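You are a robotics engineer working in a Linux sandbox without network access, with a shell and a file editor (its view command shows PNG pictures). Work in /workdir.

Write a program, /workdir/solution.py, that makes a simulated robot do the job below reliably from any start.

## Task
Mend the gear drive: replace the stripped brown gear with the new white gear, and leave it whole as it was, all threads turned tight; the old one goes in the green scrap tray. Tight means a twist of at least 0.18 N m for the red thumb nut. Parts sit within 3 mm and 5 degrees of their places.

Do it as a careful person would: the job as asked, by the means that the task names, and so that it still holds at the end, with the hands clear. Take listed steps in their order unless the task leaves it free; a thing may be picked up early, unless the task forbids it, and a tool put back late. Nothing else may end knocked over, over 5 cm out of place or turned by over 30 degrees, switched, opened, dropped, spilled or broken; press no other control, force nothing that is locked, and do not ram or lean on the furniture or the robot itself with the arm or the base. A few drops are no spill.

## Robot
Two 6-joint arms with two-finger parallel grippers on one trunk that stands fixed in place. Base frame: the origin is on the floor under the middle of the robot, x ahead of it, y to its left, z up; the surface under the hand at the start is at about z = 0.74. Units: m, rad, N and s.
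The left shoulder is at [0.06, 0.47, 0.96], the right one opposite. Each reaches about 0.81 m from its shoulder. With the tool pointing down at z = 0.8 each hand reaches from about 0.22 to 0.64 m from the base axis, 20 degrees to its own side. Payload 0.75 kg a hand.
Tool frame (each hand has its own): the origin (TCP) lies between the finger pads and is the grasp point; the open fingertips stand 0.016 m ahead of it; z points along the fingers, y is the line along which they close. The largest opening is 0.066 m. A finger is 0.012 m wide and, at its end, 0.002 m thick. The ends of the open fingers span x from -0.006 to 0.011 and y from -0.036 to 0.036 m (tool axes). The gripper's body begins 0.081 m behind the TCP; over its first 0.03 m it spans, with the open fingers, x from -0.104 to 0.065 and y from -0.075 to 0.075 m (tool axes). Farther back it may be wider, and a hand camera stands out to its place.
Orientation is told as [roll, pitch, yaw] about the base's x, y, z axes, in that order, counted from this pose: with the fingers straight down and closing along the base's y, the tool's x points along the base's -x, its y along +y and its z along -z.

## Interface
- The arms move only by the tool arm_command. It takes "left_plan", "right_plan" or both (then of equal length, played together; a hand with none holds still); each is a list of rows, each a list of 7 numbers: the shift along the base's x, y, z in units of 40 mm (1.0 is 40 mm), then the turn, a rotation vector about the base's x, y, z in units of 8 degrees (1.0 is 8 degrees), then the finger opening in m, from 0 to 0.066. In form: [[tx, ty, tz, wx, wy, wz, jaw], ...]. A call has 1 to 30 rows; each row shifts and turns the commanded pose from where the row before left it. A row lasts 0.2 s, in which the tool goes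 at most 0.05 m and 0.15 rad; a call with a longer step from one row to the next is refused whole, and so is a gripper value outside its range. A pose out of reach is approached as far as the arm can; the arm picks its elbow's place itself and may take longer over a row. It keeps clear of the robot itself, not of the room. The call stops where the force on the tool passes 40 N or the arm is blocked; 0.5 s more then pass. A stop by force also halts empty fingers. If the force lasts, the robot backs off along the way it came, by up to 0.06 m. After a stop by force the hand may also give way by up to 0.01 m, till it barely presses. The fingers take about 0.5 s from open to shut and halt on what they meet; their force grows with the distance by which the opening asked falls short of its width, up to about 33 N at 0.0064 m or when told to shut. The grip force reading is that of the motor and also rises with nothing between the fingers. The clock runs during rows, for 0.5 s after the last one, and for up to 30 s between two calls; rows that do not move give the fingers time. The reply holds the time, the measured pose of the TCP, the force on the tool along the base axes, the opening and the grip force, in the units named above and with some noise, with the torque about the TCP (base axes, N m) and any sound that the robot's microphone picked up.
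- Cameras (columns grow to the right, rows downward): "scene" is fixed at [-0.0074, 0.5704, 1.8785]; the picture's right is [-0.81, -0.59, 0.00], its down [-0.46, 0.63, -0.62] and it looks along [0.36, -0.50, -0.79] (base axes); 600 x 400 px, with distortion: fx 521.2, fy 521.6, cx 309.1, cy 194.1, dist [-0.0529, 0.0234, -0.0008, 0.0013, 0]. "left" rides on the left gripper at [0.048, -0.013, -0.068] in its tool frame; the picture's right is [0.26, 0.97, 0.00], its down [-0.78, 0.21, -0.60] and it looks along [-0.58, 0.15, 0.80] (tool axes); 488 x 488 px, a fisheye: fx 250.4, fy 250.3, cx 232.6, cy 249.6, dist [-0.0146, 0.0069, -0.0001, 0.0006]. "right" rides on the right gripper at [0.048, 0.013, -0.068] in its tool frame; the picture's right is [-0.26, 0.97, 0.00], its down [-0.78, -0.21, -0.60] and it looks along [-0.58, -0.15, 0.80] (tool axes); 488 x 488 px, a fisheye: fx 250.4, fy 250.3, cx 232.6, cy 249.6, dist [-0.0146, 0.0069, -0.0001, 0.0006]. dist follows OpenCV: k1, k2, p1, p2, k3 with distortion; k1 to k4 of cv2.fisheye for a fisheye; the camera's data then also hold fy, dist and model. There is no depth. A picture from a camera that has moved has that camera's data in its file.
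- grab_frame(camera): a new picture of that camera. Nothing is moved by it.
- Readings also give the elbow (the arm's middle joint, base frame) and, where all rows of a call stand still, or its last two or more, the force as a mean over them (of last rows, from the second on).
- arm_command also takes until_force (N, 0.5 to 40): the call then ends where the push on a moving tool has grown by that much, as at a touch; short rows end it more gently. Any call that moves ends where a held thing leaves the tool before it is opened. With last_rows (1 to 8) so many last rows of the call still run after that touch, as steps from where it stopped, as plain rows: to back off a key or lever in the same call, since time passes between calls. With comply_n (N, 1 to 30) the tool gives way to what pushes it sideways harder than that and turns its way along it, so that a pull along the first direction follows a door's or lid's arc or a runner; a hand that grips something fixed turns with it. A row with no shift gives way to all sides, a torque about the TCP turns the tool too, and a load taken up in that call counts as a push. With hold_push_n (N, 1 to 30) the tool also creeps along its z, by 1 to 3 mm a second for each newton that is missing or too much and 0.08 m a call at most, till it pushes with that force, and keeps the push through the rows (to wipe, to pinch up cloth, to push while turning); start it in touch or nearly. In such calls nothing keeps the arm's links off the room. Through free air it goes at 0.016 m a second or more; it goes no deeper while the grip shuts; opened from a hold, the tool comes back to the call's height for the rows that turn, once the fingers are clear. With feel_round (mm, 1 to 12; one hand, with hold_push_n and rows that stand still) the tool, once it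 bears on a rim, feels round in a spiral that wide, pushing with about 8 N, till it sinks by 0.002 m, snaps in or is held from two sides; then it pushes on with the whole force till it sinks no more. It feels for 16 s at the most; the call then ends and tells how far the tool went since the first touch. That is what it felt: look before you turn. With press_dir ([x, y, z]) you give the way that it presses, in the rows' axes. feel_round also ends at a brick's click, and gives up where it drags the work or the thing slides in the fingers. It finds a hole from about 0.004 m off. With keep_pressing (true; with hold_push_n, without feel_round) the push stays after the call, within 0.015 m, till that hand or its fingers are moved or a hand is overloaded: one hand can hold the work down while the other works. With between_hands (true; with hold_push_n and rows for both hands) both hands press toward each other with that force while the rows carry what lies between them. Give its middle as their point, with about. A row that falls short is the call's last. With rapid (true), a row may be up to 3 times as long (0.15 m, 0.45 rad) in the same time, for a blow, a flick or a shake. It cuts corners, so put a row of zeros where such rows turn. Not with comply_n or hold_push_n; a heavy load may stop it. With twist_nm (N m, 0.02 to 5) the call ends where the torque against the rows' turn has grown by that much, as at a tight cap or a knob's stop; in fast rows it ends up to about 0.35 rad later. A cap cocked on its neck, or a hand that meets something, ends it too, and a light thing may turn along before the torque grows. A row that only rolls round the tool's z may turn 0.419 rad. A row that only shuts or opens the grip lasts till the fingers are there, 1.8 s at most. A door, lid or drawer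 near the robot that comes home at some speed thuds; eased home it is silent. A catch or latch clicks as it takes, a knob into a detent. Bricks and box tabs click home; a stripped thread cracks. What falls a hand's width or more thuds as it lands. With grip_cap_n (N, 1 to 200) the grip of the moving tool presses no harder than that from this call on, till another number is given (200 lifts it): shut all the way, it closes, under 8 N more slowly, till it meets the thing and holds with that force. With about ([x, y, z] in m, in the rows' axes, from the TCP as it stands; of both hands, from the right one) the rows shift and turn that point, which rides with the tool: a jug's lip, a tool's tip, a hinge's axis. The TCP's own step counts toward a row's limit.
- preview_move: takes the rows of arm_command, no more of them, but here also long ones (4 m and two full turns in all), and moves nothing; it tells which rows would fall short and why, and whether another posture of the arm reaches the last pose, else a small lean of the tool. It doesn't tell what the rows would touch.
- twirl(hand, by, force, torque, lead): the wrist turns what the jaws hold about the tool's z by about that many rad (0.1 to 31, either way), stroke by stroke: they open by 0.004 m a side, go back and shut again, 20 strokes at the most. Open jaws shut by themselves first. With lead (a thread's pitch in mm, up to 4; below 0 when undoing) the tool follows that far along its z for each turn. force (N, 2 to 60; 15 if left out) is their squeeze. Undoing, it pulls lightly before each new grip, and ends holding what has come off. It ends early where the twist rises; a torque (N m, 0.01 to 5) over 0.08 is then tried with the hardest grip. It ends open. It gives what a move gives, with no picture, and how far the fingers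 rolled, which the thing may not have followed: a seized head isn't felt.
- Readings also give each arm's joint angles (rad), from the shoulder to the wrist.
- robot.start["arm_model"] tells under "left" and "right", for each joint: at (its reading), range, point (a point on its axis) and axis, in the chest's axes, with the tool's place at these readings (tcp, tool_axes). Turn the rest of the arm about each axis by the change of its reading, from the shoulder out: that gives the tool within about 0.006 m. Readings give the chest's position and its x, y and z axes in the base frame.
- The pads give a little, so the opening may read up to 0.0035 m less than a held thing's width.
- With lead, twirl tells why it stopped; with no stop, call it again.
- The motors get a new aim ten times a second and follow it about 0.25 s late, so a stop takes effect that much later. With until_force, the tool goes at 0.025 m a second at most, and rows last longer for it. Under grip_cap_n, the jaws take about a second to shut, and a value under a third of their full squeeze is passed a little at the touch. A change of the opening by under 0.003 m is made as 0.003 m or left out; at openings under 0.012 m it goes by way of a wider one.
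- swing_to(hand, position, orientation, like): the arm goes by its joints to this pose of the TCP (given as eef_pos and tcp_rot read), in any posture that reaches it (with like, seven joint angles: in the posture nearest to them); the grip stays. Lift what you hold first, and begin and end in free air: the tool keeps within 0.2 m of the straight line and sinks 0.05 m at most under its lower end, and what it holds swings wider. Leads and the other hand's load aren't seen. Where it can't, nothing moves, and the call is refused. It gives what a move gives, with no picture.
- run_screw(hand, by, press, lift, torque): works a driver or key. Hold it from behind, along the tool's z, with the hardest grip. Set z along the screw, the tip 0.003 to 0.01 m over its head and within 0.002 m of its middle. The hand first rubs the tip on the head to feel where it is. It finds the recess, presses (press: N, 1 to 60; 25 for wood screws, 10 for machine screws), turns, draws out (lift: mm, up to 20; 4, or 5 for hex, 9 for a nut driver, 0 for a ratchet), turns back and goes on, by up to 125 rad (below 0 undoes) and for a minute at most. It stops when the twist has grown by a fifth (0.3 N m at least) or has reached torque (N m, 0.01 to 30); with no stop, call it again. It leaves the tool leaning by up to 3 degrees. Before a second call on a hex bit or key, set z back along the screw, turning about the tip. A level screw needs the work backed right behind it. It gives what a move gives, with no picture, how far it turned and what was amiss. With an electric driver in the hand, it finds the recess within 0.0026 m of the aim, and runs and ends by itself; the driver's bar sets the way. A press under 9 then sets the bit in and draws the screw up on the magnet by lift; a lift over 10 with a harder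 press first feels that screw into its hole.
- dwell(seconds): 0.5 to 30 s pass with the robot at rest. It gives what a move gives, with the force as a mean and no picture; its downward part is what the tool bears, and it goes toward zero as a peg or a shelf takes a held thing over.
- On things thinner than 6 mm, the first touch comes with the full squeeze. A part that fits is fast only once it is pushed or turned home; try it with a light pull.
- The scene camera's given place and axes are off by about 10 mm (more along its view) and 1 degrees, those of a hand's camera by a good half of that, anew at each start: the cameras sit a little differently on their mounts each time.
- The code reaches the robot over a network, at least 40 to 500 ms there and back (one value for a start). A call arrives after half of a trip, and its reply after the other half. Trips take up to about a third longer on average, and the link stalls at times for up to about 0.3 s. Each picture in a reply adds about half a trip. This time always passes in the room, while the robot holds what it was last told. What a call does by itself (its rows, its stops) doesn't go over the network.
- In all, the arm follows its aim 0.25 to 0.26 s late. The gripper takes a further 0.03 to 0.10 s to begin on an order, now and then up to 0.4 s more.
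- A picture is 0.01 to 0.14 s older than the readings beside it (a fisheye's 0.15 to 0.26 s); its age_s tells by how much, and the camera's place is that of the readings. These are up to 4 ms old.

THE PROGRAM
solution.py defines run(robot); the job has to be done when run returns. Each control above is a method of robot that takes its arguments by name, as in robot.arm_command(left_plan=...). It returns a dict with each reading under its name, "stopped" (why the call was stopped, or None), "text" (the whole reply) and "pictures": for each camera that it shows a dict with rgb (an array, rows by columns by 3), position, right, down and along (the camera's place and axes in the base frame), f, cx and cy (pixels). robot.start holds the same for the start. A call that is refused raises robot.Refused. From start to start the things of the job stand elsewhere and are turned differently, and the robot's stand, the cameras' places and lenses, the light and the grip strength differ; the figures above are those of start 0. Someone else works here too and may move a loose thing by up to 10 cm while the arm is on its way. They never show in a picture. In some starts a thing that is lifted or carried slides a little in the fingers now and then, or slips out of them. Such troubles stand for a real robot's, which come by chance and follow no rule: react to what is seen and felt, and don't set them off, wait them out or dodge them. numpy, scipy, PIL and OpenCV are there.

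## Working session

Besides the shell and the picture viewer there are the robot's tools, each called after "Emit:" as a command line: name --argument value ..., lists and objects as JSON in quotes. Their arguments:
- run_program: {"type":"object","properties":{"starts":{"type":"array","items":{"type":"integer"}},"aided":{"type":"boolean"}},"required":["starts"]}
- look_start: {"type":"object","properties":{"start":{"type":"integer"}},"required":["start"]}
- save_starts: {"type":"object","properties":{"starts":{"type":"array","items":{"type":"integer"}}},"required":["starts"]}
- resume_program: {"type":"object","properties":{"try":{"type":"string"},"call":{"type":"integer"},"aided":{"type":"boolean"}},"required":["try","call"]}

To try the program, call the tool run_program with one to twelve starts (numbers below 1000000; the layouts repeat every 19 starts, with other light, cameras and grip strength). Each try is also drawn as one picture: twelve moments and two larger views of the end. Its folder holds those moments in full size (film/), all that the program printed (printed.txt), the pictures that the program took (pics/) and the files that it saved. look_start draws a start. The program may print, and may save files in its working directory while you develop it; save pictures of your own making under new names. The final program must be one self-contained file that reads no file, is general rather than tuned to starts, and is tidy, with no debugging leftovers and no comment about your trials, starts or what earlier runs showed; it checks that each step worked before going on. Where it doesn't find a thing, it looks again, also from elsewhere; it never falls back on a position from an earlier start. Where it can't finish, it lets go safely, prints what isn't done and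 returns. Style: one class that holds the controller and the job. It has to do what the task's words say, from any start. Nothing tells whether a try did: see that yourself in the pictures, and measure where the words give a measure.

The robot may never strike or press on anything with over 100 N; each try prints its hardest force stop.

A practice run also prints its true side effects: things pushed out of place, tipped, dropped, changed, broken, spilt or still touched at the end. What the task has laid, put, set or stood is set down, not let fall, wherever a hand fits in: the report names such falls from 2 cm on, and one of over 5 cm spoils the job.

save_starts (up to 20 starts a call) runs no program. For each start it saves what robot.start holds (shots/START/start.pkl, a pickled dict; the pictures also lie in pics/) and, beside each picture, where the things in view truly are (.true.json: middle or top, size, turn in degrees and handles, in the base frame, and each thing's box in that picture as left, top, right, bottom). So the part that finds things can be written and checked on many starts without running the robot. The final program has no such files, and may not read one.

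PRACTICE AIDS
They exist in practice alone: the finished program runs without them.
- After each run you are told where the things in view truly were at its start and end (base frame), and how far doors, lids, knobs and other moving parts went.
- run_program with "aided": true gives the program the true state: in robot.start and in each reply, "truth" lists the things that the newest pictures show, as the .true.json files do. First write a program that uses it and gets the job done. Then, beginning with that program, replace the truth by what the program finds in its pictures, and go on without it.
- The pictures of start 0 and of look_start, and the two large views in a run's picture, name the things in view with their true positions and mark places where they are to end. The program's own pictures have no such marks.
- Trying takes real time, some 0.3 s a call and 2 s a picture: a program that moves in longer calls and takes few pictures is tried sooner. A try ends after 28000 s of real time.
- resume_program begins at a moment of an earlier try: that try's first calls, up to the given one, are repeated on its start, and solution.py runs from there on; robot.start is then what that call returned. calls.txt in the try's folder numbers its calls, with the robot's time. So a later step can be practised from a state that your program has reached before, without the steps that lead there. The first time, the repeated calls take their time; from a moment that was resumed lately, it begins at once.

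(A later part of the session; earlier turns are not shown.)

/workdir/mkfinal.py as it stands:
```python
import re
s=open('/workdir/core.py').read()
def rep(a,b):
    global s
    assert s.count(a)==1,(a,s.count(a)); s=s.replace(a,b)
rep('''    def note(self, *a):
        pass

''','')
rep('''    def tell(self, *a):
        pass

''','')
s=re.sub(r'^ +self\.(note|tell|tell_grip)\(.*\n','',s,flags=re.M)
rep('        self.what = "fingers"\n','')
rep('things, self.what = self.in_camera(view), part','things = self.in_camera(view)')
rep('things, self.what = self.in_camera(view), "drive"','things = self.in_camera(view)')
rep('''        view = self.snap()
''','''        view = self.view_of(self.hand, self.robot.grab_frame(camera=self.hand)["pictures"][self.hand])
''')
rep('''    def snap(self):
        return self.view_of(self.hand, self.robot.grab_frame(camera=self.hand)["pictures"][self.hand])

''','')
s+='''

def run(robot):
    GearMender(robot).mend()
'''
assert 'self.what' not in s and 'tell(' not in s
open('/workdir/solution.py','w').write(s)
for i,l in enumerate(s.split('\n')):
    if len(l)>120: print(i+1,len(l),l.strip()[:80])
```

Emit:
run_program --starts '[62,63,64,65,66,67,68,70,73,74,78,80]' --aided true

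```text
start 62: the program ran to its end; ended at 624 s after 293 calls; force stops 0; side effects: none; picture: runs/024_start62/film.png
truly, at the start (base frame, m): new white gear middle [0.314, 0.089, 0.756], turned -30.0 degrees; black output gear middle [0.424, -0.059, 0.787], turned -90.0 degrees; blue bridge middle [0.424, -0.04, 0.791], turned -90.0 degrees; red thumb nut middle [0.424, -0.059, 0.821], turned -90.0 degrees; stripped brown gear middle [0.424, -0.021, 0.786], turned -90.0 degrees; scrap tray top [0.582, 0.076, 0.744], turned -85.0 degrees; red magnet coil middle [0.469, -0.195, 0.766], turned 90.0 degrees; base servo middle [0.469, -0.3, 0.763], turned -90.0 degrees; shoulder servo middle [0.569, -0.25, 0.766], turned -90.0 degrees; brass thumb nut middle [0.449, -0.405, 0.748], turned 90.0 degrees; grey turntable middle [0.569, -0.335, 0.75], turned -90.0 degrees; dark grey sock middle [0.502, 0.255, 0.744], its own corners (two of the hem, then the upper outer ends) [[0.363, 0.3, 0.745], [0.491, 0.19, 0.745], [0.654, 0.254, 0.746], [0.63, 0.306, 0.747]], the middle of its top edge [0.474, 0.262, 0.741], 100% lying open; brass thumb nut middle [0.449, -0.47, 0.748], turned 90.0 degrees; green scrap tray middle [0.582, 0.076, 0.752], turned -85.0 degrees; dark grey sock middle [0.502, 0.365, 0.744], its own corners (two of the hem, then the upper outer ends) [[0.363, 0.41, 0.745], [0.491, 0.3, 0.745], [0.654, 0.364, 0.746], [0.63, 0.416, 0.747]], the middle of its top edge [0.474, 0.372, 0.741], 100% lying open; gear drive leaflet middle [0.774, -0.053, 0.873], turned -90.0 degrees
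truly, at the end (base frame, m): new white gear middle [0.424, -0.022, 0.786], turned -15.0 degrees; black output gear middle [0.424, -0.059, 0.787], turned -90.0 degrees; blue bridge middle [0.424, -0.04, 0.791], turned -90.0 degrees; red thumb nut middle [0.424, -0.059, 0.821], turned -135.0 degrees; stripped brown gear middle [0.577, 0.078, 0.76], turned -74.0 degrees; scrap tray top [0.582, 0.076, 0.744], turned -85.0 degrees; brass thumb nut middle [0.449, -0.405, 0.748], turned 90.0 degrees; brass thumb nut middle [0.449, -0.47, 0.748], turned 90.0 degrees; base servo middle [0.469, -0.3, 0.763], turned -90.0 degrees; dark grey sock middle [0.502, 0.365, 0.744], its own corners (two of the hem, then the upper outer ends) [[0.363, 0.41, 0.745], [0.491, 0.3, 0.745], [0.654, 0.364, 0.746], [0.63, 0.416, 0.747]], the middle of its top edge [0.474, 0.372, 0.741], 100% lying open; purple screen cloth middle [0.461, 0.576, 0.74], its own corners [[0.338, 0.702, 0.741], [0.334, 0.463, 0.742], [0.575, 0.456, 0.741], [0.58, 0.694, 0.741]], 100% lying open; red magnet coil middle [0.469, -0.195, 0.766], turned 90.0 degrees; dark grey sock middle [0.502, 0.255, 0.744], its own corners (two of the hem, then the upper outer ends) [[0.363, 0.3, 0.745], [0.491, 0.19, 0.745], [0.654, 0.254, 0.746], [0.63, 0.306, 0.747]], the middle of its top edge [0.474, 0.262, 0.741], 100% lying open; yellow link middle [0.449, -0.616, 0.758], turned -90.0 degrees; grey turntable middle [0.569, -0.335, 0.75], turned -90.0 degrees; shoulder servo middle [0.569, -0.25, 0.766], turned -90.0 degrees
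The drive is mended and the old gear is in the tray. The nut bore about 0.29 N m.

start 63: the program ran to its end; ended at 531 s after 293 calls; force stops 0; side effects: none; picture: runs/024_start63/film.png
truly, at the start (base frame, m): new white gear middle [0.369, 0.038, 0.756], turned -35.0 degrees; black output gear middle [0.424, -0.109, 0.787], turned -90.0 degrees; blue bridge middle [0.424, -0.09, 0.791], turned -90.0 degrees; red thumb nut middle [0.424, -0.109, 0.821], turned -90.0 degrees; stripped brown gear middle [0.424, -0.071, 0.786], turned -90.0 degrees; scrap tray top [0.561, 0.002, 0.744], turned -75.0 degrees; dark grey sock middle [0.502, 0.205, 0.744], its own corners (two of the hem, then the upper outer ends) [[0.363, 0.25, 0.745], [0.491, 0.14, 0.745], [0.654, 0.204, 0.746], [0.63, 0.256, 0.747]], the middle of its top edge [0.474, 0.212, 0.741], 100% lying open; red magnet coil middle [0.469, -0.245, 0.766], turned 90.0 degrees; green scrap tray middle [0.561, 0.002, 0.752], turned -75.0 degrees; dark grey sock middle [0.502, 0.315, 0.744], its own corners (two of the hem, then the upper outer ends) [[0.363, 0.36, 0.745], [0.491, 0.25, 0.745], [0.654, 0.314, 0.746], [0.63, 0.366, 0.747]], the middle of its top edge [0.474, 0.322, 0.741], 100% lying open; base servo middle [0.469, -0.35, 0.763], turned -90.0 degrees; shoulder servo middle [0.569, -0.3, 0.766], turned -90.0 degrees; brass thumb nut middle [0.449, -0.455, 0.748], turned 90.0 degrees
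truly, at the end (base frame, m): new white gear middle [0.424, -0.072, 0.786], turned -23.0 degrees; black output gear middle [0.424, -0.109, 0.787], turned -90.0 degrees; blue bridge middle [0.424, -0.09, 0.791], turned -90.0 degrees; red thumb nut middle [0.424, -0.109, 0.821], turned -144.0 degrees; stripped brown gear middle [0.56, 0.001, 0.76], turned -14.0 degrees; scrap tray top [0.561, 0.002, 0.744], turned -75.0 degrees; brass thumb nut middle [0.449, -0.455, 0.748], turned 90.0 degrees; base servo middle [0.469, -0.35, 0.763], turned -90.0 degrees; brass thumb nut middle [0.449, -0.52, 0.748], turned 90.0 degrees; red magnet coil middle [0.469, -0.245, 0.766], turned 90.0 degrees; purple screen cloth middle [0.461, 0.526, 0.74], its own corners [[0.338, 0.652, 0.741], [0.334, 0.413, 0.742], [0.575, 0.406, 0.741], [0.58, 0.644, 0.741]], 100% lying open; dark grey sock middle [0.502, 0.315, 0.744], its own corners (two of the hem, then the upper outer ends) [[0.363, 0.36, 0.745], [0.491, 0.25, 0.745], [0.654, 0.314, 0.746], [0.63, 0.366, 0.747]], the middle of its top edge [0.474, 0.322, 0.741], 100% lying open; grey turntable middle [0.569, -0.385, 0.75], turned -90.0 degrees; shoulder servo middle [0.569, -0.3, 0.766], turned -90.0 degrees; dark grey sock middle [0.502, 0.205, 0.744], its own corners (two of the hem, then the upper outer ends) [[0.363, 0.25, 0.745], [0.491, 0.14, 0.745], [0.654, 0.204, 0.746], [0.63, 0.256, 0.747]], the middle of its top edge [0.474, 0.212, 0.741], 100% lying open; yellow link middle [0.449, -0.666, 0.758], turned -90.0 degrees
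The drive is mended and the old gear is in the tray. The nut bore about 0.29 N m.

start 64: the program ran to its end; ended at 583 s after 304 calls; force stops 0; side effects: none; picture: runs/024_start64/film.png
truly, at the start (base frame, m): new white gear middle [0.321, -0.001, 0.756], turned 151.0 degrees; black output gear middle [0.424, -0.059, 0.787], turned -90.0 degrees; blue bridge middle [0.424, -0.04, 0.791], turned -90.0 degrees; red thumb nut middle [0.424, -0.059, 0.821], turned -90.0 degrees; stripped brown gear middle [0.424, -0.021, 0.786], turned -90.0 degrees; scrap tray top [0.593, 0.038, 0.744], turned -96.0 degrees; red magnet coil middle [0.469, -0.195, 0.766], turned 90.0 degrees; base servo middle [0.469, -0.3, 0.763], turned -90.0 degrees; shoulder servo middle [0.569, -0.25, 0.766], turned -90.0 degrees; brass thumb nut middle [0.449, -0.405, 0.748], turned 90.0 degrees; green scrap tray middle [0.593, 0.038, 0.752], turned -96.0 degrees; grey turntable middle [0.569, -0.335, 0.75], turned -90.0 degrees; brass thumb nut middle [0.449, -0.47, 0.748], turned 90.0 degrees; dark grey sock middle [0.502, 0.255, 0.744], its own corners (two of the hem, then the upper outer ends) [[0.363, 0.3, 0.745], [0.491, 0.19, 0.745], [0.654, 0.254, 0.746], [0.63, 0.306, 0.747]], the middle of its top edge [0.474, 0.262, 0.741], 100% lying open
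truly, at the end (base frame, m): new white gear middle [0.424, -0.021, 0.786], turned 158.0 degrees; black output gear middle [0.424, -0.059, 0.787], turned -60.0 degrees; blue bridge middle [0.424, -0.04, 0.791], turned -90.0 degrees; red thumb nut middle [0.424, -0.059, 0.821], turned -137.0 degrees; stripped brown gear middle [0.593, 0.039, 0.76], turned -91.0 degrees; scrap tray top [0.593, 0.038, 0.744], turned -96.0 degrees; brass thumb nut middle [0.449, -0.405, 0.748], turned 90.0 degrees; brass thumb nut middle [0.449, -0.47, 0.748], turned 90.0 degrees; base servo middle [0.469, -0.3, 0.763], turned -90.0 degrees; red magnet coil middle [0.469, -0.195, 0.766], turned 90.0 degrees; yellow link middle [0.449, -0.616, 0.758], turned -90.0 degrees; dark grey sock middle [0.502, 0.255, 0.744], its own corners (two of the hem, then the upper outer ends) [[0.363, 0.3, 0.745], [0.491, 0.19, 0.745], [0.654, 0.254, 0.746], [0.63, 0.306, 0.747]], the middle of its top edge [0.474, 0.262, 0.741], 100% lying open; grey turntable middle [0.569, -0.335, 0.75], turned -90.0 degrees; shoulder servo middle [0.569, -0.25, 0.766], turned -90.0 degrees
The drive is mended and the old gear is in the tray. The nut bore about 0.30 N m.

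start 65: the program ran to its end; ended at 615 s after 309 calls; force stops 0; side effects: none; picture: runs/024_start65/film.png
truly, at the start (base frame, m): new white gear middle [0.334, 0.119, 0.756], turned -82.0 degrees; black output gear middle [0.424, -0.009, 0.787], turned -90.0 degrees; blue bridge middle [0.424, 0.01, 0.791], turned -90.0 degrees; red thumb nut middle [0.424, -0.009, 0.821], turned -90.0 degrees; stripped brown gear middle [0.424, 0.029, 0.786], turned -90.0 degrees; scrap tray top [0.536, 0.122, 0.744], turned -90.0 degrees; red magnet coil middle [0.469, -0.145, 0.766], turned 90.0 degrees; base servo middle [0.469, -0.25, 0.763], turned -90.0 degrees; shoulder servo middle [0.569, -0.2, 0.766], turned -90.0 degrees; dark grey sock middle [0.502, 0.305, 0.744], its own corners (two of the hem, then the upper outer ends) [[0.363, 0.35, 0.745], [0.491, 0.24, 0.745], [0.654, 0.304, 0.746], [0.63, 0.356, 0.747]], the middle of its top edge [0.474, 0.312, 0.741], 100% lying open; brass thumb nut middle [0.449, -0.355, 0.748], turned 90.0 degrees; green scrap tray middle [0.536, 0.122, 0.752], turned -90.0 degrees; dark grey sock middle [0.502, 0.415, 0.744], its own corners (two of the hem, then the upper outer ends) [[0.363, 0.46, 0.745], [0.491, 0.35, 0.745], [0.654, 0.414, 0.746], [0.63, 0.466, 0.747]], the middle of its top edge [0.474, 0.422, 0.741], 100% lying open; grey turntable middle [0.569, -0.285, 0.75], turned -90.0 degrees; gear drive leaflet middle [0.741, -0.001, 0.873], turned -88.0 degrees
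truly, at the end (base frame, m): new white gear middle [0.424, 0.028, 0.786], turned -75.0 degrees; black output gear middle [0.424, -0.009, 0.787], turned -90.0 degrees; blue bridge middle [0.424, 0.01, 0.791], turned -90.0 degrees; red thumb nut middle [0.424, -0.009, 0.821], turned -87.0 degrees; stripped brown gear middle [0.536, 0.121, 0.76], turned -76.0 degrees; scrap tray top [0.536, 0.122, 0.744], turned -90.0 degrees; brass thumb nut middle [0.449, -0.42, 0.748], turned 90.0 degrees; brass thumb nut middle [0.449, -0.355, 0.748], turned 90.0 degrees; base servo middle [0.469, -0.25, 0.763], turned -90.0 degrees; yellow link middle [0.449, -0.566, 0.758], turned -90.0 degrees; dark grey sock middle [0.502, 0.415, 0.744], its own corners (two of the hem, then the upper outer ends) [[0.363, 0.46, 0.745], [0.491, 0.35, 0.745], [0.654, 0.414, 0.746], [0.63, 0.466, 0.747]], the middle of its top edge [0.474, 0.422, 0.741], 100% lying open; dark grey sock middle [0.502, 0.305, 0.744], its own corners (two of the hem, then the upper outer ends) [[0.363, 0.35, 0.745], [0.491, 0.24, 0.745], [0.654, 0.304, 0.746], [0.63, 0.356, 0.747]], the middle of its top edge [0.474, 0.312, 0.741], 100% lying open; purple screen cloth middle [0.461, 0.626, 0.74], its own corners [[0.338, 0.752, 0.741], [0.334, 0.513, 0.742], [0.575, 0.506, 0.741], [0.58, 0.744, 0.741]], 100% lying open; red magnet coil middle [0.469, -0.145, 0.766], turned 90.0 degrees; grey turntable middle [0.569, -0.285, 0.75], turned -90.0 degrees; shoulder servo middle [0.569, -0.2, 0.766], turned -90.0 degrees
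The drive is mended and the old gear is in the tray. The nut bore about 0.28 N m.

start 66: the program ran to its end; ended at 525 s after 301 calls; force stops 0; side effects: none; picture: runs/024_start66/film.png
truly, at the start (base frame, m): new white gear middle [0.312, -0.04, 0.756], turned -20.0 degrees; black output gear middle [0.424, -0.059, 0.787], turned -90.0 degrees; blue bridge middle [0.424, -0.04, 0.791], turned -90.0 degrees; red thumb nut middle [0.424, -0.059, 0.821], turned -90.0 degrees; stripped brown gear middle [0.424, -0.021, 0.786], turned -90.0 degrees; scrap tray top [0.558, 0.062, 0.744], turned 23.0 degrees; red magnet coil middle [0.469, -0.195, 0.766], turned 90.0 degrees; dark grey sock middle [0.502, 0.255, 0.744], its own corners (two of the hem, then the upper outer ends) [[0.363, 0.3, 0.745], [0.491, 0.19, 0.745], [0.654, 0.254, 0.746], [0.63, 0.306, 0.747]], the middle of its top edge [0.474, 0.262, 0.741], 100% lying open; green scrap tray middle [0.558, 0.062, 0.752], turned 23.0 degrees; base servo middle [0.469, -0.3, 0.763], turned -90.0 degrees; dark grey sock middle [0.502, 0.365, 0.744], its own corners (two of the hem, then the upper outer ends) [[0.363, 0.41, 0.745], [0.491, 0.3, 0.745], [0.654, 0.364, 0.746], [0.63, 0.416, 0.747]], the middle of its top edge [0.474, 0.372, 0.741], 100% lying open; shoulder servo middle [0.569, -0.25, 0.766], turned -90.0 degrees; brass thumb nut middle [0.449, -0.405, 0.748], turned 90.0 degrees; grey turntable middle [0.569, -0.335, 0.75], turned -90.0 degrees
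truly, at the end (base frame, m): new white gear middle [0.424, -0.022, 0.786], turned -5.0 degrees; black output gear middle [0.424, -0.058, 0.787], turned -90.0 degrees; blue bridge middle [0.424, -0.04, 0.791], turned -90.0 degrees; red thumb nut middle [0.424, -0.059, 0.821], turned -107.0 degrees; stripped brown gear middle [0.559, 0.061, 0.76], turned -77.0 degrees; scrap tray top [0.558, 0.062, 0.744], turned 23.0 degrees; brass thumb nut middle [0.449, -0.405, 0.748], turned 90.0 degrees; brass thumb nut middle [0.449, -0.47, 0.748], turned 90.0 degrees; base servo middle [0.469, -0.3, 0.763], turned -90.0 degrees; dark grey sock middle [0.502, 0.365, 0.744], its own corners (two of the hem, then the upper outer ends) [[0.363, 0.41, 0.745], [0.491, 0.3, 0.745], [0.654, 0.364, 0.746], [0.63, 0.416, 0.747]], the middle of its top edge [0.474, 0.372, 0.741], 100% lying open; purple screen cloth middle [0.461, 0.576, 0.74], its own corners [[0.338, 0.702, 0.741], [0.334, 0.463, 0.742], [0.575, 0.456, 0.741], [0.58, 0.694, 0.741]], 100% lying open; red magnet coil middle [0.469, -0.195, 0.766], turned 90.0 degrees; dark grey sock middle [0.502, 0.255, 0.744], its own corners (two of the hem, then the upper outer ends) [[0.363, 0.3, 0.745], [0.491, 0.19, 0.745], [0.654, 0.254, 0.746], [0.63, 0.306, 0.747]], the middle of its top edge [0.474, 0.262, 0.741], 100% lying open; yellow link middle [0.449, -0.616, 0.758], turned -90.0 degrees; grey turntable middle [0.569, -0.335, 0.75], turned -90.0 degrees; shoulder servo middle [0.569, -0.25, 0.766], turned -90.0 degrees
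Mishap: the red thumb nut is not where it was expected.
The drive is mended and the old gear is in the tray. The nut bore about 0.29 N m.

start 67: the program ran to its end; ended at 519 s after 290 calls; force stops 0; side effects: none; picture: runs/024_start67/film.png
truly, at the start (base frame, m): new white gear middle [0.337, 0.142, 0.756], turned -120.0 degrees; black output gear middle [0.424, -0.009, 0.787], turned -90.0 degrees; blue bridge middle [0.424, 0.01, 0.791], turned -90.0 degrees; red thumb nut middle [0.424, -0.009, 0.821], turned -90.0 degrees; stripped brown gear middle [0.424, 0.029, 0.786], turned -90.0 degrees; scrap tray top [0.554, 0.112, 0.744], turned -105.0 degrees; dark grey sock middle [0.502, 0.305, 0.744], its own corners (two of the hem, then the upper outer ends) [[0.363, 0.35, 0.745], [0.491, 0.24, 0.745], [0.654, 0.304, 0.746], [0.63, 0.356, 0.747]], the middle of its top edge [0.474, 0.312, 0.741], 100% lying open; red magnet coil middle [0.469, -0.145, 0.766], turned 90.0 degrees; green scrap tray middle [0.554, 0.112, 0.752], turned -105.0 degrees; dark grey sock middle [0.502, 0.415, 0.744], its own corners (two of the hem, then the upper outer ends) [[0.363, 0.46, 0.745], [0.491, 0.35, 0.745], [0.654, 0.414, 0.746], [0.63, 0.466, 0.747]], the middle of its top edge [0.474, 0.422, 0.741], 100% lying open; base servo middle [0.469, -0.25, 0.763], turned -90.0 degrees; shoulder servo middle [0.569, -0.2, 0.766], turned -90.0 degrees; brass thumb nut middle [0.449, -0.355, 0.748], turned 90.0 degrees
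truly, at the end (base frame, m): new white gear middle [0.424, 0.029, 0.786], turned -123.0 degrees; black output gear middle [0.424, -0.009, 0.787], turned -90.0 degrees; blue bridge middle [0.424, 0.01, 0.791], turned -90.0 degrees; red thumb nut middle [0.424, -0.009, 0.821], turned 9.0 degrees; stripped brown gear middle [0.557, 0.111, 0.76], turned -74.0 degrees; scrap tray top [0.554, 0.112, 0.744], turned -105.0 degrees; brass thumb nut middle [0.449, -0.42, 0.748], turned 90.0 degrees; brass thumb nut middle [0.449, -0.355, 0.748], turned 90.0 degrees; base servo middle [0.469, -0.25, 0.763], turned -90.0 degrees; dark grey sock middle [0.502, 0.415, 0.744], its own corners (two of the hem, then the upper outer ends) [[0.363, 0.46, 0.745], [0.491, 0.35, 0.745], [0.654, 0.414, 0.746], [0.63, 0.466, 0.747]], the middle of its top edge [0.474, 0.422, 0.741], 100% lying open; yellow link middle [0.449, -0.566, 0.758], turned -90.0 degrees; dark grey sock middle [0.502, 0.305, 0.744], its own corners (two of the hem, then the upper outer ends) [[0.363, 0.35, 0.745], [0.491, 0.24, 0.745], [0.654, 0.304, 0.746], [0.63, 0.356, 0.747]], the middle of its top edge [0.474, 0.312, 0.741], 100% lying open; red magnet coil middle [0.469, -0.145, 0.766], turned 90.0 degrees; purple screen cloth middle [0.461, 0.626, 0.74], its own corners [[0.338, 0.752, 0.741], [0.334, 0.513, 0.742], [0.575, 0.506, 0.741], [0.58, 0.744, 0.741]], 100% lying open; grey turntable middle [0.569, -0.285, 0.75], turned -90.0 degrees; shoulder servo middle [0.569, -0.2, 0.766], turned -90.0 degrees
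The drive is mended and the old gear is in the tray. The nut bore about 0.29 N m.

start 68: the program ran to its end; ended at 545 s after 295 calls; force stops 0; side effects: none; picture: runs/024_start68/film.png
truly, at the start (base frame, m): new white gear middle [0.329, -0.011, 0.756], turned -36.0 degrees; black output gear middle [0.424, -0.059, 0.787], turned -90.0 degrees; blue bridge middle [0.424, -0.04, 0.791], turned -90.0 degrees; red thumb nut middle [0.424, -0.059, 0.821], turned -90.0 degrees; stripped brown gear middle [0.424, -0.021, 0.786], turned -90.0 degrees; scrap tray top [0.554, 0.086, 0.744], turned 80.0 degrees; red magnet coil middle [0.469, -0.195, 0.766], turned 90.0 degrees; base servo middle [0.469, -0.3, 0.763], turned -90.0 degrees; shoulder servo middle [0.569, -0.25, 0.766], turned -90.0 degrees; brass thumb nut middle [0.449, -0.405, 0.748], turned 90.0 degrees; grey turntable middle [0.569, -0.335, 0.75], turned -90.0 degrees; brass thumb nut middle [0.449, -0.47, 0.748], turned 90.0 degrees; green scrap tray middle [0.554, 0.086, 0.752], turned 80.0 degrees; dark grey sock middle [0.502, 0.255, 0.744], its own corners (two of the hem, then the upper outer ends) [[0.363, 0.3, 0.745], [0.491, 0.19, 0.745], [0.654, 0.254, 0.746], [0.63, 0.306, 0.747]], the middle of its top edge [0.474, 0.262, 0.741], 100% lying open
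truly, at the end (base frame, m): new white gear middle [0.424, -0.021, 0.786], turned -35.0 degrees; black output gear middle [0.424, -0.059, 0.787], turned -90.0 degrees; blue bridge middle [0.424, -0.04, 0.791], turned -90.0 degrees; red thumb nut middle [0.424, -0.059, 0.821], turned -155.0 degrees; stripped brown gear middle [0.556, 0.087, 0.76], turned -75.0 degrees; scrap tray top [0.554, 0.086, 0.744], turned 80.0 degrees; brass thumb nut middle [0.449, -0.405, 0.748], turned 90.0 degrees; brass thumb nut middle [0.449, -0.47, 0.748], turned 90.0 degrees; base servo middle [0.469, -0.3, 0.763], turned -90.0 degrees; dark grey sock middle [0.502, 0.365, 0.744], its own corners (two of the hem, then the upper outer ends) [[0.363, 0.41, 0.745], [0.491, 0.3, 0.745], [0.654, 0.364, 0.746], [0.63, 0.416, 0.747]], the middle of its top edge [0.474, 0.372, 0.741], 100% lying open; red magnet coil middle [0.469, -0.195, 0.766], turned 90.0 degrees; purple screen cloth middle [0.461, 0.576, 0.74], its own corners [[0.338, 0.702, 0.741], [0.334, 0.463, 0.742], [0.575, 0.456, 0.741], [0.58, 0.694, 0.741]], 100% lying open; yellow link middle [0.449, -0.616, 0.758], turned -90.0 degrees; dark grey sock middle [0.502, 0.255, 0.744], its own corners (two of the hem, then the upper outer ends) [[0.363, 0.3, 0.745], [0.491, 0.19, 0.745], [0.654, 0.254, 0.746], [0.63, 0.306, 0.747]], the middle of its top edge [0.474, 0.262, 0.741], 100% lying open; grey turntable middle [0.569, -0.335, 0.75], turned -90.0 degrees; shoulder servo middle [0.569, -0.25, 0.766], turned -90.0 degrees
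The drive is mended and the old gear is in the tray. The nut bore about 0.30 N m.

start 70: the program ran to its end; ended at 784 s after 341 calls; force stops 0; side effects: none; picture: runs/024_start70/film.png
truly, at the start (base frame, m): new white gear middle [0.326, 0.122, 0.756], turned 101.0 degrees; black output gear middle [0.424, -0.009, 0.787], turned -90.0 degrees; blue bridge middle [0.424, 0.01, 0.791], turned -90.0 degrees; red thumb nut middle [0.424, -0.009, 0.821], turned -90.0 degrees; stripped brown gear middle [0.424, 0.029, 0.786], turned -90.0 degrees; scrap tray top [0.561, 0.121, 0.744], turned -74.0 degrees; red magnet coil middle [0.469, -0.145, 0.766], turned 90.0 degrees; base servo middle [0.469, -0.25, 0.763], turned -90.0 degrees; shoulder servo middle [0.569, -0.2, 0.766], turned -90.0 degrees; dark grey sock middle [0.502, 0.305, 0.744], its own corners (two of the hem, then the upper outer ends) [[0.363, 0.35, 0.745], [0.491, 0.24, 0.745], [0.654, 0.304, 0.746], [0.63, 0.356, 0.747]], the middle of its top edge [0.474, 0.312, 0.741], 100% lying open; brass thumb nut middle [0.449, -0.355, 0.748], turned 90.0 degrees; green scrap tray middle [0.561, 0.121, 0.752], turned -74.0 degrees; dark grey sock middle [0.502, 0.415, 0.744], its own corners (two of the hem, then the upper outer ends) [[0.363, 0.46, 0.745], [0.491, 0.35, 0.745], [0.654, 0.414, 0.746], [0.63, 0.466, 0.747]], the middle of its top edge [0.474, 0.422, 0.741], 100% lying open; grey turntable middle [0.569, -0.285, 0.75], turned -90.0 degrees; brass thumb nut middle [0.449, -0.42, 0.748], turned 90.0 degrees
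truly, at the end (base frame, m): new white gear middle [0.424, 0.028, 0.786], turned 101.0 degrees; black output gear middle [0.424, -0.009, 0.787], turned -60.0 degrees; blue bridge middle [0.424, 0.01, 0.791], turned -90.0 degrees; red thumb nut middle [0.424, -0.009, 0.821], turned -124.0 degrees; stripped brown gear middle [0.562, 0.12, 0.76], turned -75.0 degrees; scrap tray top [0.561, 0.121, 0.744], turned -74.0 degrees; brass thumb nut middle [0.449, -0.42, 0.748], turned 90.0 degrees; brass thumb nut middle [0.449, -0.355, 0.748], turned 90.0 degrees; yellow link middle [0.449, -0.566, 0.758], turned -90.0 degrees; dark grey sock middle [0.502, 0.415, 0.744], its own corners (two of the hem, then the upper outer ends) [[0.363, 0.46, 0.745], [0.491, 0.35, 0.745], [0.654, 0.414, 0.746], [0.63, 0.466, 0.747]], the middle of its top edge [0.474, 0.422, 0.741], 100% lying open; base servo middle [0.469, -0.25, 0.763], turned -90.0 degrees; dark grey sock middle [0.502, 0.305, 0.744], its own corners (two of the hem, then the upper outer ends) [[0.363, 0.35, 0.745], [0.491, 0.24, 0.745], [0.654, 0.304, 0.746], [0.63, 0.356, 0.747]], the middle of its top edge [0.474, 0.312, 0.741], 100% lying open; purple screen cloth middle [0.461, 0.626, 0.74], its own corners [[0.338, 0.752, 0.741], [0.334, 0.513, 0.742], [0.575, 0.506, 0.741], [0.58, 0.744, 0.741]], 100% lying open; red magnet coil middle [0.469, -0.145, 0.766], turned 90.0 degrees; grey turntable middle [0.569, -0.285, 0.75], turned -90.0 degrees; shoulder servo middle [0.569, -0.2, 0.766], turned -90.0 degrees
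Mishap: the black gear did not go all the way down.
Mishap: the black gear did not go all the way down.
The drive is mended and the old gear is in the tray. The nut bore about 0.30 N m.

start 73: the program ran to its end; ended at 574 s after 294 calls; force stops 0; side effects: none; picture: runs/024_start73/film.png
truly, at the start (base frame, m): new white gear middle [0.336, 0.077, 0.756], turned -71.0 degrees; black output gear middle [0.424, -0.009, 0.787], turned -90.0 degrees; blue bridge middle [0.424, 0.01, 0.791], turned -90.0 degrees; red thumb nut middle [0.424, -0.009, 0.821], turned -90.0 degrees; stripped brown gear middle [0.424, 0.029, 0.786], turned -90.0 degrees; scrap tray top [0.519, 0.137, 0.744], turned -82.0 degrees; green scrap tray middle [0.519, 0.137, 0.752], turned -82.0 degrees; red magnet coil middle [0.469, -0.145, 0.766], turned 90.0 degrees; dark grey sock middle [0.502, 0.305, 0.744], its own corners (two of the hem, then the upper outer ends) [[0.363, 0.35, 0.745], [0.491, 0.24, 0.745], [0.654, 0.304, 0.746], [0.63, 0.356, 0.747]], the middle of its top edge [0.474, 0.312, 0.741], 100% lying open; base servo middle [0.469, -0.25, 0.763], turned -90.0 degrees; dark grey sock middle [0.502, 0.415, 0.744], its own corners (two of the hem, then the upper outer ends) [[0.363, 0.46, 0.745], [0.491, 0.35, 0.745], [0.654, 0.414, 0.746], [0.63, 0.466, 0.747]], the middle of its top edge [0.474, 0.422, 0.741], 100% lying open; shoulder servo middle [0.569, -0.2, 0.766], turned -90.0 degrees; brass thumb nut middle [0.449, -0.355, 0.748], turned 90.0 degrees; grey turntable middle [0.569, -0.285, 0.75], turned -90.0 degrees; gear drive leaflet middle [0.723, -0.007, 0.873], turned -86.0 degrees; brass thumb nut middle [0.449, -0.42,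 0.748], turned 90.0 degrees
truly, at the end (base frame, m): new white gear middle [0.424, 0.029, 0.786], turned -56.0 degrees; black output gear middle [0.424, -0.009, 0.787], turned -89.0 degrees; blue bridge middle [0.424, 0.01, 0.791], turned -90.0 degrees; red thumb nut middle [0.424, -0.009, 0.821], turned -156.0 degrees; stripped brown gear middle [0.521, 0.138, 0.76], turned -76.0 degrees; scrap tray top [0.519, 0.137, 0.744], turned -82.0 degrees; brass thumb nut middle [0.449, -0.42, 0.748], turned 90.0 degrees; brass thumb nut middle [0.449, -0.355, 0.748], turned 90.0 degrees; dark grey sock middle [0.502, 0.415, 0.744], its own corners (two of the hem, then the upper outer ends) [[0.363, 0.46, 0.745], [0.491, 0.35, 0.745], [0.654, 0.414, 0.746], [0.63, 0.466, 0.747]], the middle of its top edge [0.474, 0.422, 0.741], 100% lying open; base servo middle [0.469, -0.25, 0.763], turned -90.0 degrees; yellow link middle [0.449, -0.566, 0.758], turned -90.0 degrees; dark grey sock middle [0.502, 0.305, 0.744], its own corners (two of the hem, then the upper outer ends) [[0.363, 0.35, 0.745], [0.491, 0.24, 0.745], [0.654, 0.304, 0.746], [0.63, 0.356, 0.747]], the middle of its top edge [0.474, 0.312, 0.741], 100% lying open; purple screen cloth middle [0.461, 0.626, 0.74], its own corners [[0.338, 0.752, 0.741], [0.334, 0.513, 0.742], [0.575, 0.506, 0.741], [0.58, 0.744, 0.741]], 100% lying open; red magnet coil middle [0.469, -0.145, 0.766], turned 90.0 degrees; grey turntable middle [0.569, -0.285, 0.75], turned -90.0 degrees; shoulder servo middle [0.569, -0.2, 0.766], turned -90.0 degrees
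The drive is mended and the old gear is in the tray. The nut bore about 0.30 N m.

start 74: the program ran to its end; ended at 571 s after 325 calls; force stops 0; side effects: none; picture: runs/024_start74/film.png
truly, at the start (base frame, m): new white gear middle [0.365, 0.104, 0.756], turned -153.0 degrees; black output gear middle [0.424, -0.059, 0.787], turned -90.0 degrees; blue bridge middle [0.424, -0.04, 0.791], turned -90.0 degrees; red thumb nut middle [0.424, -0.059, 0.821], turned -90.0 degrees; stripped brown gear middle [0.424, -0.021, 0.786], turned -90.0 degrees; scrap tray top [0.605, 0.029, 0.744], turned -71.0 degrees; dark grey sock middle [0.502, 0.256, 0.744], its own corners (two of the hem, then the upper outer ends) [[0.363, 0.3, 0.745], [0.491, 0.19, 0.745], [0.654, 0.255, 0.746], [0.63, 0.306, 0.747]], the middle of its top edge [0.474, 0.262, 0.741], 100% lying open; red magnet coil middle [0.469, -0.195, 0.766], turned 90.0 degrees; dark grey sock middle [0.502, 0.366, 0.744], its own corners (two of the hem, then the upper outer ends) [[0.363, 0.41, 0.745], [0.491, 0.3, 0.745], [0.654, 0.365, 0.746], [0.63, 0.416, 0.747]], the middle of its top edge [0.474, 0.372, 0.741], 100% lying open; base servo middle [0.469, -0.3, 0.763], turned -90.0 degrees; green scrap tray middle [0.605, 0.029, 0.752], turned -71.0 degrees; shoulder servo middle [0.569, -0.25, 0.766], turned -90.0 degrees; brass thumb nut middle [0.449, -0.405, 0.748], turned 90.0 degrees; grey turntable middle [0.569, -0.335, 0.75], turned -90.0 degrees
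truly, at the end (base frame, m): new white gear middle [0.424, -0.021, 0.786], turned -165.0 degrees; black output gear middle [0.424, -0.059, 0.787], turned -89.0 degrees; blue bridge middle [0.424, -0.039, 0.791], turned -90.0 degrees; red thumb nut middle [0.424, -0.059, 0.821], turned -139.0 degrees; stripped brown gear middle [0.602, 0.029, 0.76], turned -107.0 degrees; scrap tray top [0.605, 0.029, 0.744], turned -71.0 degrees; brass thumb nut middle [0.449, -0.405, 0.748], turned 90.0 degrees; brass thumb nut middle [0.449, -0.47, 0.748], turned 90.0 degrees; base servo middle [0.469, -0.3, 0.763], turned -90.0 degrees; purple screen cloth middle [0.461, 0.576, 0.74], its own corners [[0.338, 0.702, 0.741], [0.334, 0.463, 0.742], [0.575, 0.456, 0.741], [0.579, 0.695, 0.741]], 100% lying open; dark grey sock middle [0.502, 0.256, 0.744], its own corners (two of the hem, then the upper outer ends) [[0.363, 0.3, 0.745], [0.491, 0.19, 0.745], [0.654, 0.255, 0.746], [0.63, 0.306, 0.747]], the middle of its top edge [0.474, 0.262, 0.741], 100% lying open; red magnet coil middle [0.469, -0.195, 0.766], turned 90.0 degrees; yellow link middle [0.449, -0.616, 0.758], turned -90.0 degrees; grey turntable middle [0.569, -0.335, 0.75], turned -90.0 degrees; shoulder servo middle [0.569, -0.25, 0.766], turned -90.0 degrees
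Mishap: the blue bridge is not where it was expected.
The drive is mended and the old gear is in the tray. The nut bore about 0.31 N m.

start 78: the program ran to its end; ended at 605 s after 304 calls; force stops 0; side effects: none; picture: runs/024_start78/film.png
truly, at the start (base frame, m): new white gear middle [0.309, 0.074, 0.756], turned 18.0 degrees; black output gear middle [0.424, -0.059, 0.787], turned -90.0 degrees; blue bridge middle [0.424, -0.04, 0.791], turned -90.0 degrees; red thumb nut middle [0.424, -0.059, 0.821], turned -90.0 degrees; stripped brown gear middle [0.424, -0.021, 0.786], turned -90.0 degrees; scrap tray top [0.606, 0.029, 0.744], turned -77.0 degrees; red magnet coil middle [0.469, -0.195, 0.766], turned 90.0 degrees; dark grey sock middle [0.502, 0.255, 0.744], its own corners (two of the hem, then the upper outer ends) [[0.363, 0.3, 0.745], [0.491, 0.19, 0.745], [0.654, 0.254, 0.746], [0.63, 0.306, 0.747]], the middle of its top edge [0.474, 0.262, 0.741], 100% lying open; base servo middle [0.469, -0.3, 0.763], turned -90.0 degrees; green scrap tray middle [0.606, 0.029, 0.752], turned -77.0 degrees; dark grey sock middle [0.502, 0.365, 0.744], its own corners (two of the hem, then the upper outer ends) [[0.363, 0.41, 0.745], [0.491, 0.3, 0.745], [0.654, 0.364, 0.746], [0.63, 0.416, 0.747]], the middle of its top edge [0.474, 0.372, 0.741], 100% lying open; shoulder servo middle [0.569, -0.25, 0.766], turned -90.0 degrees; brass thumb nut middle [0.449, -0.405, 0.748], turned 90.0 degrees
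truly, at the end (base frame, m): new white gear middle [0.424, -0.022, 0.786], turned 33.0 degrees; black output gear middle [0.424, -0.059, 0.787], turned -89.0 degrees; blue bridge middle [0.424, -0.04, 0.791], turned -90.0 degrees; red thumb nut middle [0.424, -0.059, 0.821], turned -160.0 degrees; stripped brown gear middle [0.602, 0.029, 0.76], turned -107.0 degrees; scrap tray top [0.606, 0.029, 0.744], turned -77.0 degrees; brass thumb nut middle [0.449, -0.405, 0.748], turned 90.0 degrees; brass thumb nut middle [0.449, -0.47, 0.748], turned 90.0 degrees; base servo middle [0.469, -0.3, 0.763], turned -90.0 degrees; dark grey sock middle [0.502, 0.365, 0.744], its own corners (two of the hem, then the upper outer ends) [[0.363, 0.41, 0.745], [0.491, 0.3, 0.745], [0.654, 0.364, 0.746], [0.63, 0.416, 0.747]], the middle of its top edge [0.474, 0.372, 0.741], 100% lying open; red magnet coil middle [0.469, -0.195, 0.766], turned 90.0 degrees; purple screen cloth middle [0.461, 0.576, 0.74], its own corners [[0.338, 0.702, 0.741], [0.334, 0.463, 0.742], [0.575, 0.456, 0.741], [0.58, 0.694, 0.741]], 100% lying open; dark grey sock middle [0.502, 0.255, 0.744], its own corners (two of the hem, then the upper outer ends) [[0.363, 0.3, 0.745], [0.491, 0.19, 0.745], [0.654, 0.254, 0.746], [0.63, 0.306, 0.747]], the middle of its top edge [0.474, 0.262, 0.741], 100% lying open; yellow link middle [0.449, -0.616, 0.758], turned -90.0 degrees; grey turntable middle [0.569, -0.335, 0.75], turned -90.0 degrees; shoulder servo middle [0.569, -0.25, 0.766], turned -90.0 degrees
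The drive is mended and the old gear is in the tray. The nut bore about 0.33 N m.

start 80: the program ran to its end; ended at 541 s after 307 calls; force stops 0; side effects: none; picture: runs/024_start80/film.png
truly, at the start (base frame, m): new white gear middle [0.293, -0.083, 0.756], turned -46.0 degrees; black output gear middle [0.424, -0.109, 0.787], turned -90.0 degrees; blue bridge middle [0.424, -0.09, 0.791], turned -90.0 degrees; red thumb nut middle [0.424, -0.109, 0.821], turned -90.0 degrees; stripped brown gear middle [0.424, -0.071, 0.786], turned -90.0 degrees; scrap tray top [0.603, -0.028, 0.744], turned -112.0 degrees; dark grey sock middle [0.502, 0.205, 0.744], its own corners (two of the hem, then the upper outer ends) [[0.363, 0.25, 0.745], [0.491, 0.14, 0.745], [0.654, 0.204, 0.746], [0.63, 0.256, 0.747]], the middle of its top edge [0.474, 0.212, 0.741], 100% lying open; red magnet coil middle [0.469, -0.245, 0.766], turned 90.0 degrees; dark grey sock middle [0.502, 0.315, 0.744], its own corners (two of the hem, then the upper outer ends) [[0.363, 0.36, 0.745], [0.491, 0.25, 0.745], [0.654, 0.314, 0.746], [0.63, 0.366, 0.747]], the middle of its top edge [0.474, 0.322, 0.741], 100% lying open; green scrap tray middle [0.603, -0.028, 0.752], turned -112.0 degrees; base servo middle [0.469, -0.35, 0.763], turned -90.0 degrees; shoulder servo middle [0.569, -0.3, 0.766], turned -90.0 degrees; brass thumb nut middle [0.449, -0.455, 0.748], turned 90.0 degrees
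truly, at the end (base frame, m): new white gear middle [0.424, -0.071, 0.786], turned -61.0 degrees; black output gear middle [0.424, -0.109, 0.787], turned -90.0 degrees; blue bridge middle [0.424, -0.09, 0.791], turned -90.0 degrees; red thumb nut middle [0.424, -0.109, 0.821], turned -122.0 degrees; stripped brown gear middle [0.605, -0.024, 0.76], turned 0.0 degrees; scrap tray top [0.603, -0.028, 0.744], turned -112.0 degrees; base servo middle [0.469, -0.35, 0.763], turned -90.0 degrees; brass thumb nut middle [0.449, -0.455, 0.748], turned 90.0 degrees; brass thumb nut middle [0.449, -0.52, 0.748], turned 90.0 degrees; red magnet coil middle [0.469, -0.245, 0.766], turned 90.0 degrees; purple screen cloth middle [0.461, 0.526, 0.74], its own corners [[0.338, 0.652, 0.741], [0.334, 0.413, 0.742], [0.575, 0.406, 0.741], [0.58, 0.644, 0.741]], 100% lying open; dark grey sock middle [0.502, 0.315, 0.744], its own corners (two of the hem, then the upper outer ends) [[0.363, 0.36, 0.745], [0.491, 0.25, 0.745], [0.654, 0.314, 0.746], [0.63, 0.366, 0.747]], the middle of its top edge [0.474, 0.322, 0.741], 100% lying open; shoulder servo middle [0.569, -0.3, 0.766], turned -90.0 degrees; grey turntable middle [0.569, -0.385, 0.75], turned -90.0 degrees; dark grey sock middle [0.502, 0.205, 0.744], its own corners (two of the hem, then the upper outer ends) [[0.363, 0.25, 0.745], [0.491, 0.14, 0.745], [0.654, 0.204, 0.746], [0.63, 0.256, 0.747]], the middle of its top edge [0.474, 0.212, 0.741], 100% lying open; yellow link middle [0.449, -0.666, 0.758], turned -90.0 degrees
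Mishap: the black gear is not where it was expected.
The drive is mended and the old gear is in the tray. The nut bore about 0.30 N m.
```

```bash
cd /workdir && python mkfinal.py && python -c "import solution" && wc -l solution.py && sed -n 1,140p solution.py
```

```text
1644 solution.py
"""Mends the gear drive: swaps the stripped brown gear for the new white one.

The hand cameras are matched to edge models of the drive and its parts. That places the parts and also
calibrates the arms. Each part is then taken where it belongs by one look, pick, put and check loop.
"""
from collections import namedtuple
from itertools import chain, product

import cv2
import numpy as np
from scipy import ndimage, signal
from scipy.spatial import ConvexHull
from scipy.spatial.transform import Rotation

# ---------------------------------------------------------------- poses


def length(vector):
    return float(np.linalg.norm(vector))


def turn(vector):
    return cv2.Rodrigues(np.asarray(vector, float))[0]


def turn_vector(matrix):
    return Rotation.from_matrix(matrix).as_rotvec()


def frame(position=(0, 0, 0), rotation=np.eye(3)):
    pose = np.eye(4)
    pose[:3, :3], pose[:3, 3] = rotation, position
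    return pose


def upright(x, y, z, yaw=0.0):
    return frame((x, y, z), turn((0, 0, yaw)))


def inverse(pose):
    return frame(-pose[:3, :3].T @ pose[:3, 3], pose[:3, :3].T)


def apply(pose, points):
    return np.asarray(points) @ pose[:3, :3].T + pose[:3, 3]


def raised(pose, height):
    return frame(pose[:3, 3] + [0, 0, height], pose[:3, :3])


def backed(tool, distance):
    return tool @ frame((0, 0, -distance))


def tilt_of(pose):
    return np.arccos(np.clip(pose[2, 2], -1, 1))


def nudge(twist):
    return frame(twist[:3], turn(twist[3:]))


def twist_of(pose):
    return np.r_[pose[:3, 3], turn_vector(pose[:3, :3])]


def difference(goal, pose):
    """Shift and turn, in the outer frame's axes, that take pose to goal."""
    return np.r_[goal[:3, 3] - pose[:3, 3], turn_vector(goal[:3, :3] @ pose[:3, :3].T)]


def nearness(pose, other):
    """1 for equal poses, falling to 0 at 2 cm or half a radian between them."""
    return max(0, 1 - length(difference(pose, other) * [50, 50, 50, 2, 2, 2]))


def moved(pose, step):
    return frame(pose[:3, 3] + step[:3], turn(step[3:]) @ pose[:3, :3])


def pointing(yaw, lean=0.0):
    """The tool's axes when it faces along yaw and its fingers lean forward by that much."""
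    return turn((0, 0, yaw)) @ turn((0, -lean, 0)) @ np.diag([-1.0, 1.0, -1.0])


def doubt_of(pose, spread, pivot=None):
    """The covariance of a pose's own twist, from its spread in the outer frame's axes about a pivot."""
    carry = np.eye(6)
    if pivot is not None:
        carry[:3, 3:] = np.cross(np.eye(3), pose[:3, 3] - pivot).T
    root = np.kron(np.eye(2), pose[:3, :3].T) @ carry * spread
    return root @ root.T


# ---------------------------------------------------------------- shapes
Solid = namedtuple("Solid", "corners planes cloud")
Pinch = namedtuple("Pinch", "point axis width depth")


def solid(corners, spacing=0.0025):
    """A convex body: its corners, its bounding planes and points spread over its skin."""
    corners = np.array(corners, float)
    hull, skin = ConvexHull(corners), []
    for a, b, c in corners[hull.simplices]:
        count = int(max(length(b - a), length(c - a), length(c - b)) / spacing) + 2
        shares = np.mgrid[0:1:count * 1j, 0:1:count * 1j].reshape(2, -1).T
        skin.append(a + shares[shares.sum(1) < 1.0001] @ [b - a, c - a])
    skin = np.vstack(skin)
    sparse = np.unique(np.rint(skin / spacing), axis=0, return_index=True)[1]
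    return Solid(corners, np.unique(hull.equations.round(6), axis=0), np.vstack([corners, skin[sparse]]))


def box(x0, x1, y0, y1, z0, z1, spacing=0.0025):
    return solid(list(product((x0, x1), (y0, y1), (z0, z1))), spacing)


def drum(radius, z0, z1, x=0.0, y=0.0):
    return solid(np.vstack([circle(radius, z, 24, x, y)[:, :3] for z in (z0, z1)]))


def line(start, end, count):
    """Edge samples: rows of a point, the edge's direction there and half the height of its teeth."""
    start, along = np.array(start, float), np.subtract(end, start)
    share = (np.arange(count)[:, None] + 0.5) / count
    return np.c_[start + share * along, np.tile(along / length(along), (count, 1)), np.zeros(count)]


def rectangle(x0, x1, y0, y1, z, across, along):
    corners = [(x0, y0, z), (x1, y0, z), (x1, y1, z), (x0, y1, z)]
    return np.vstack([line(corners[i], corners[(i + 1) % 4], along if i % 2 else across) for i in range(4)])


def circle(radius, z, count, x=0.0, y=0.0, teeth=0.0):
    angle = np.arange(count) * 2 * np.pi / count
    cos, sin, zero = np.cos(angle), np.sin(angle), np.zeros(count)
    return np.c_[x + radius * cos, y + radius * sin, z + zero, -sin, cos, zero, teeth + zero]


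def rims(drums):
```

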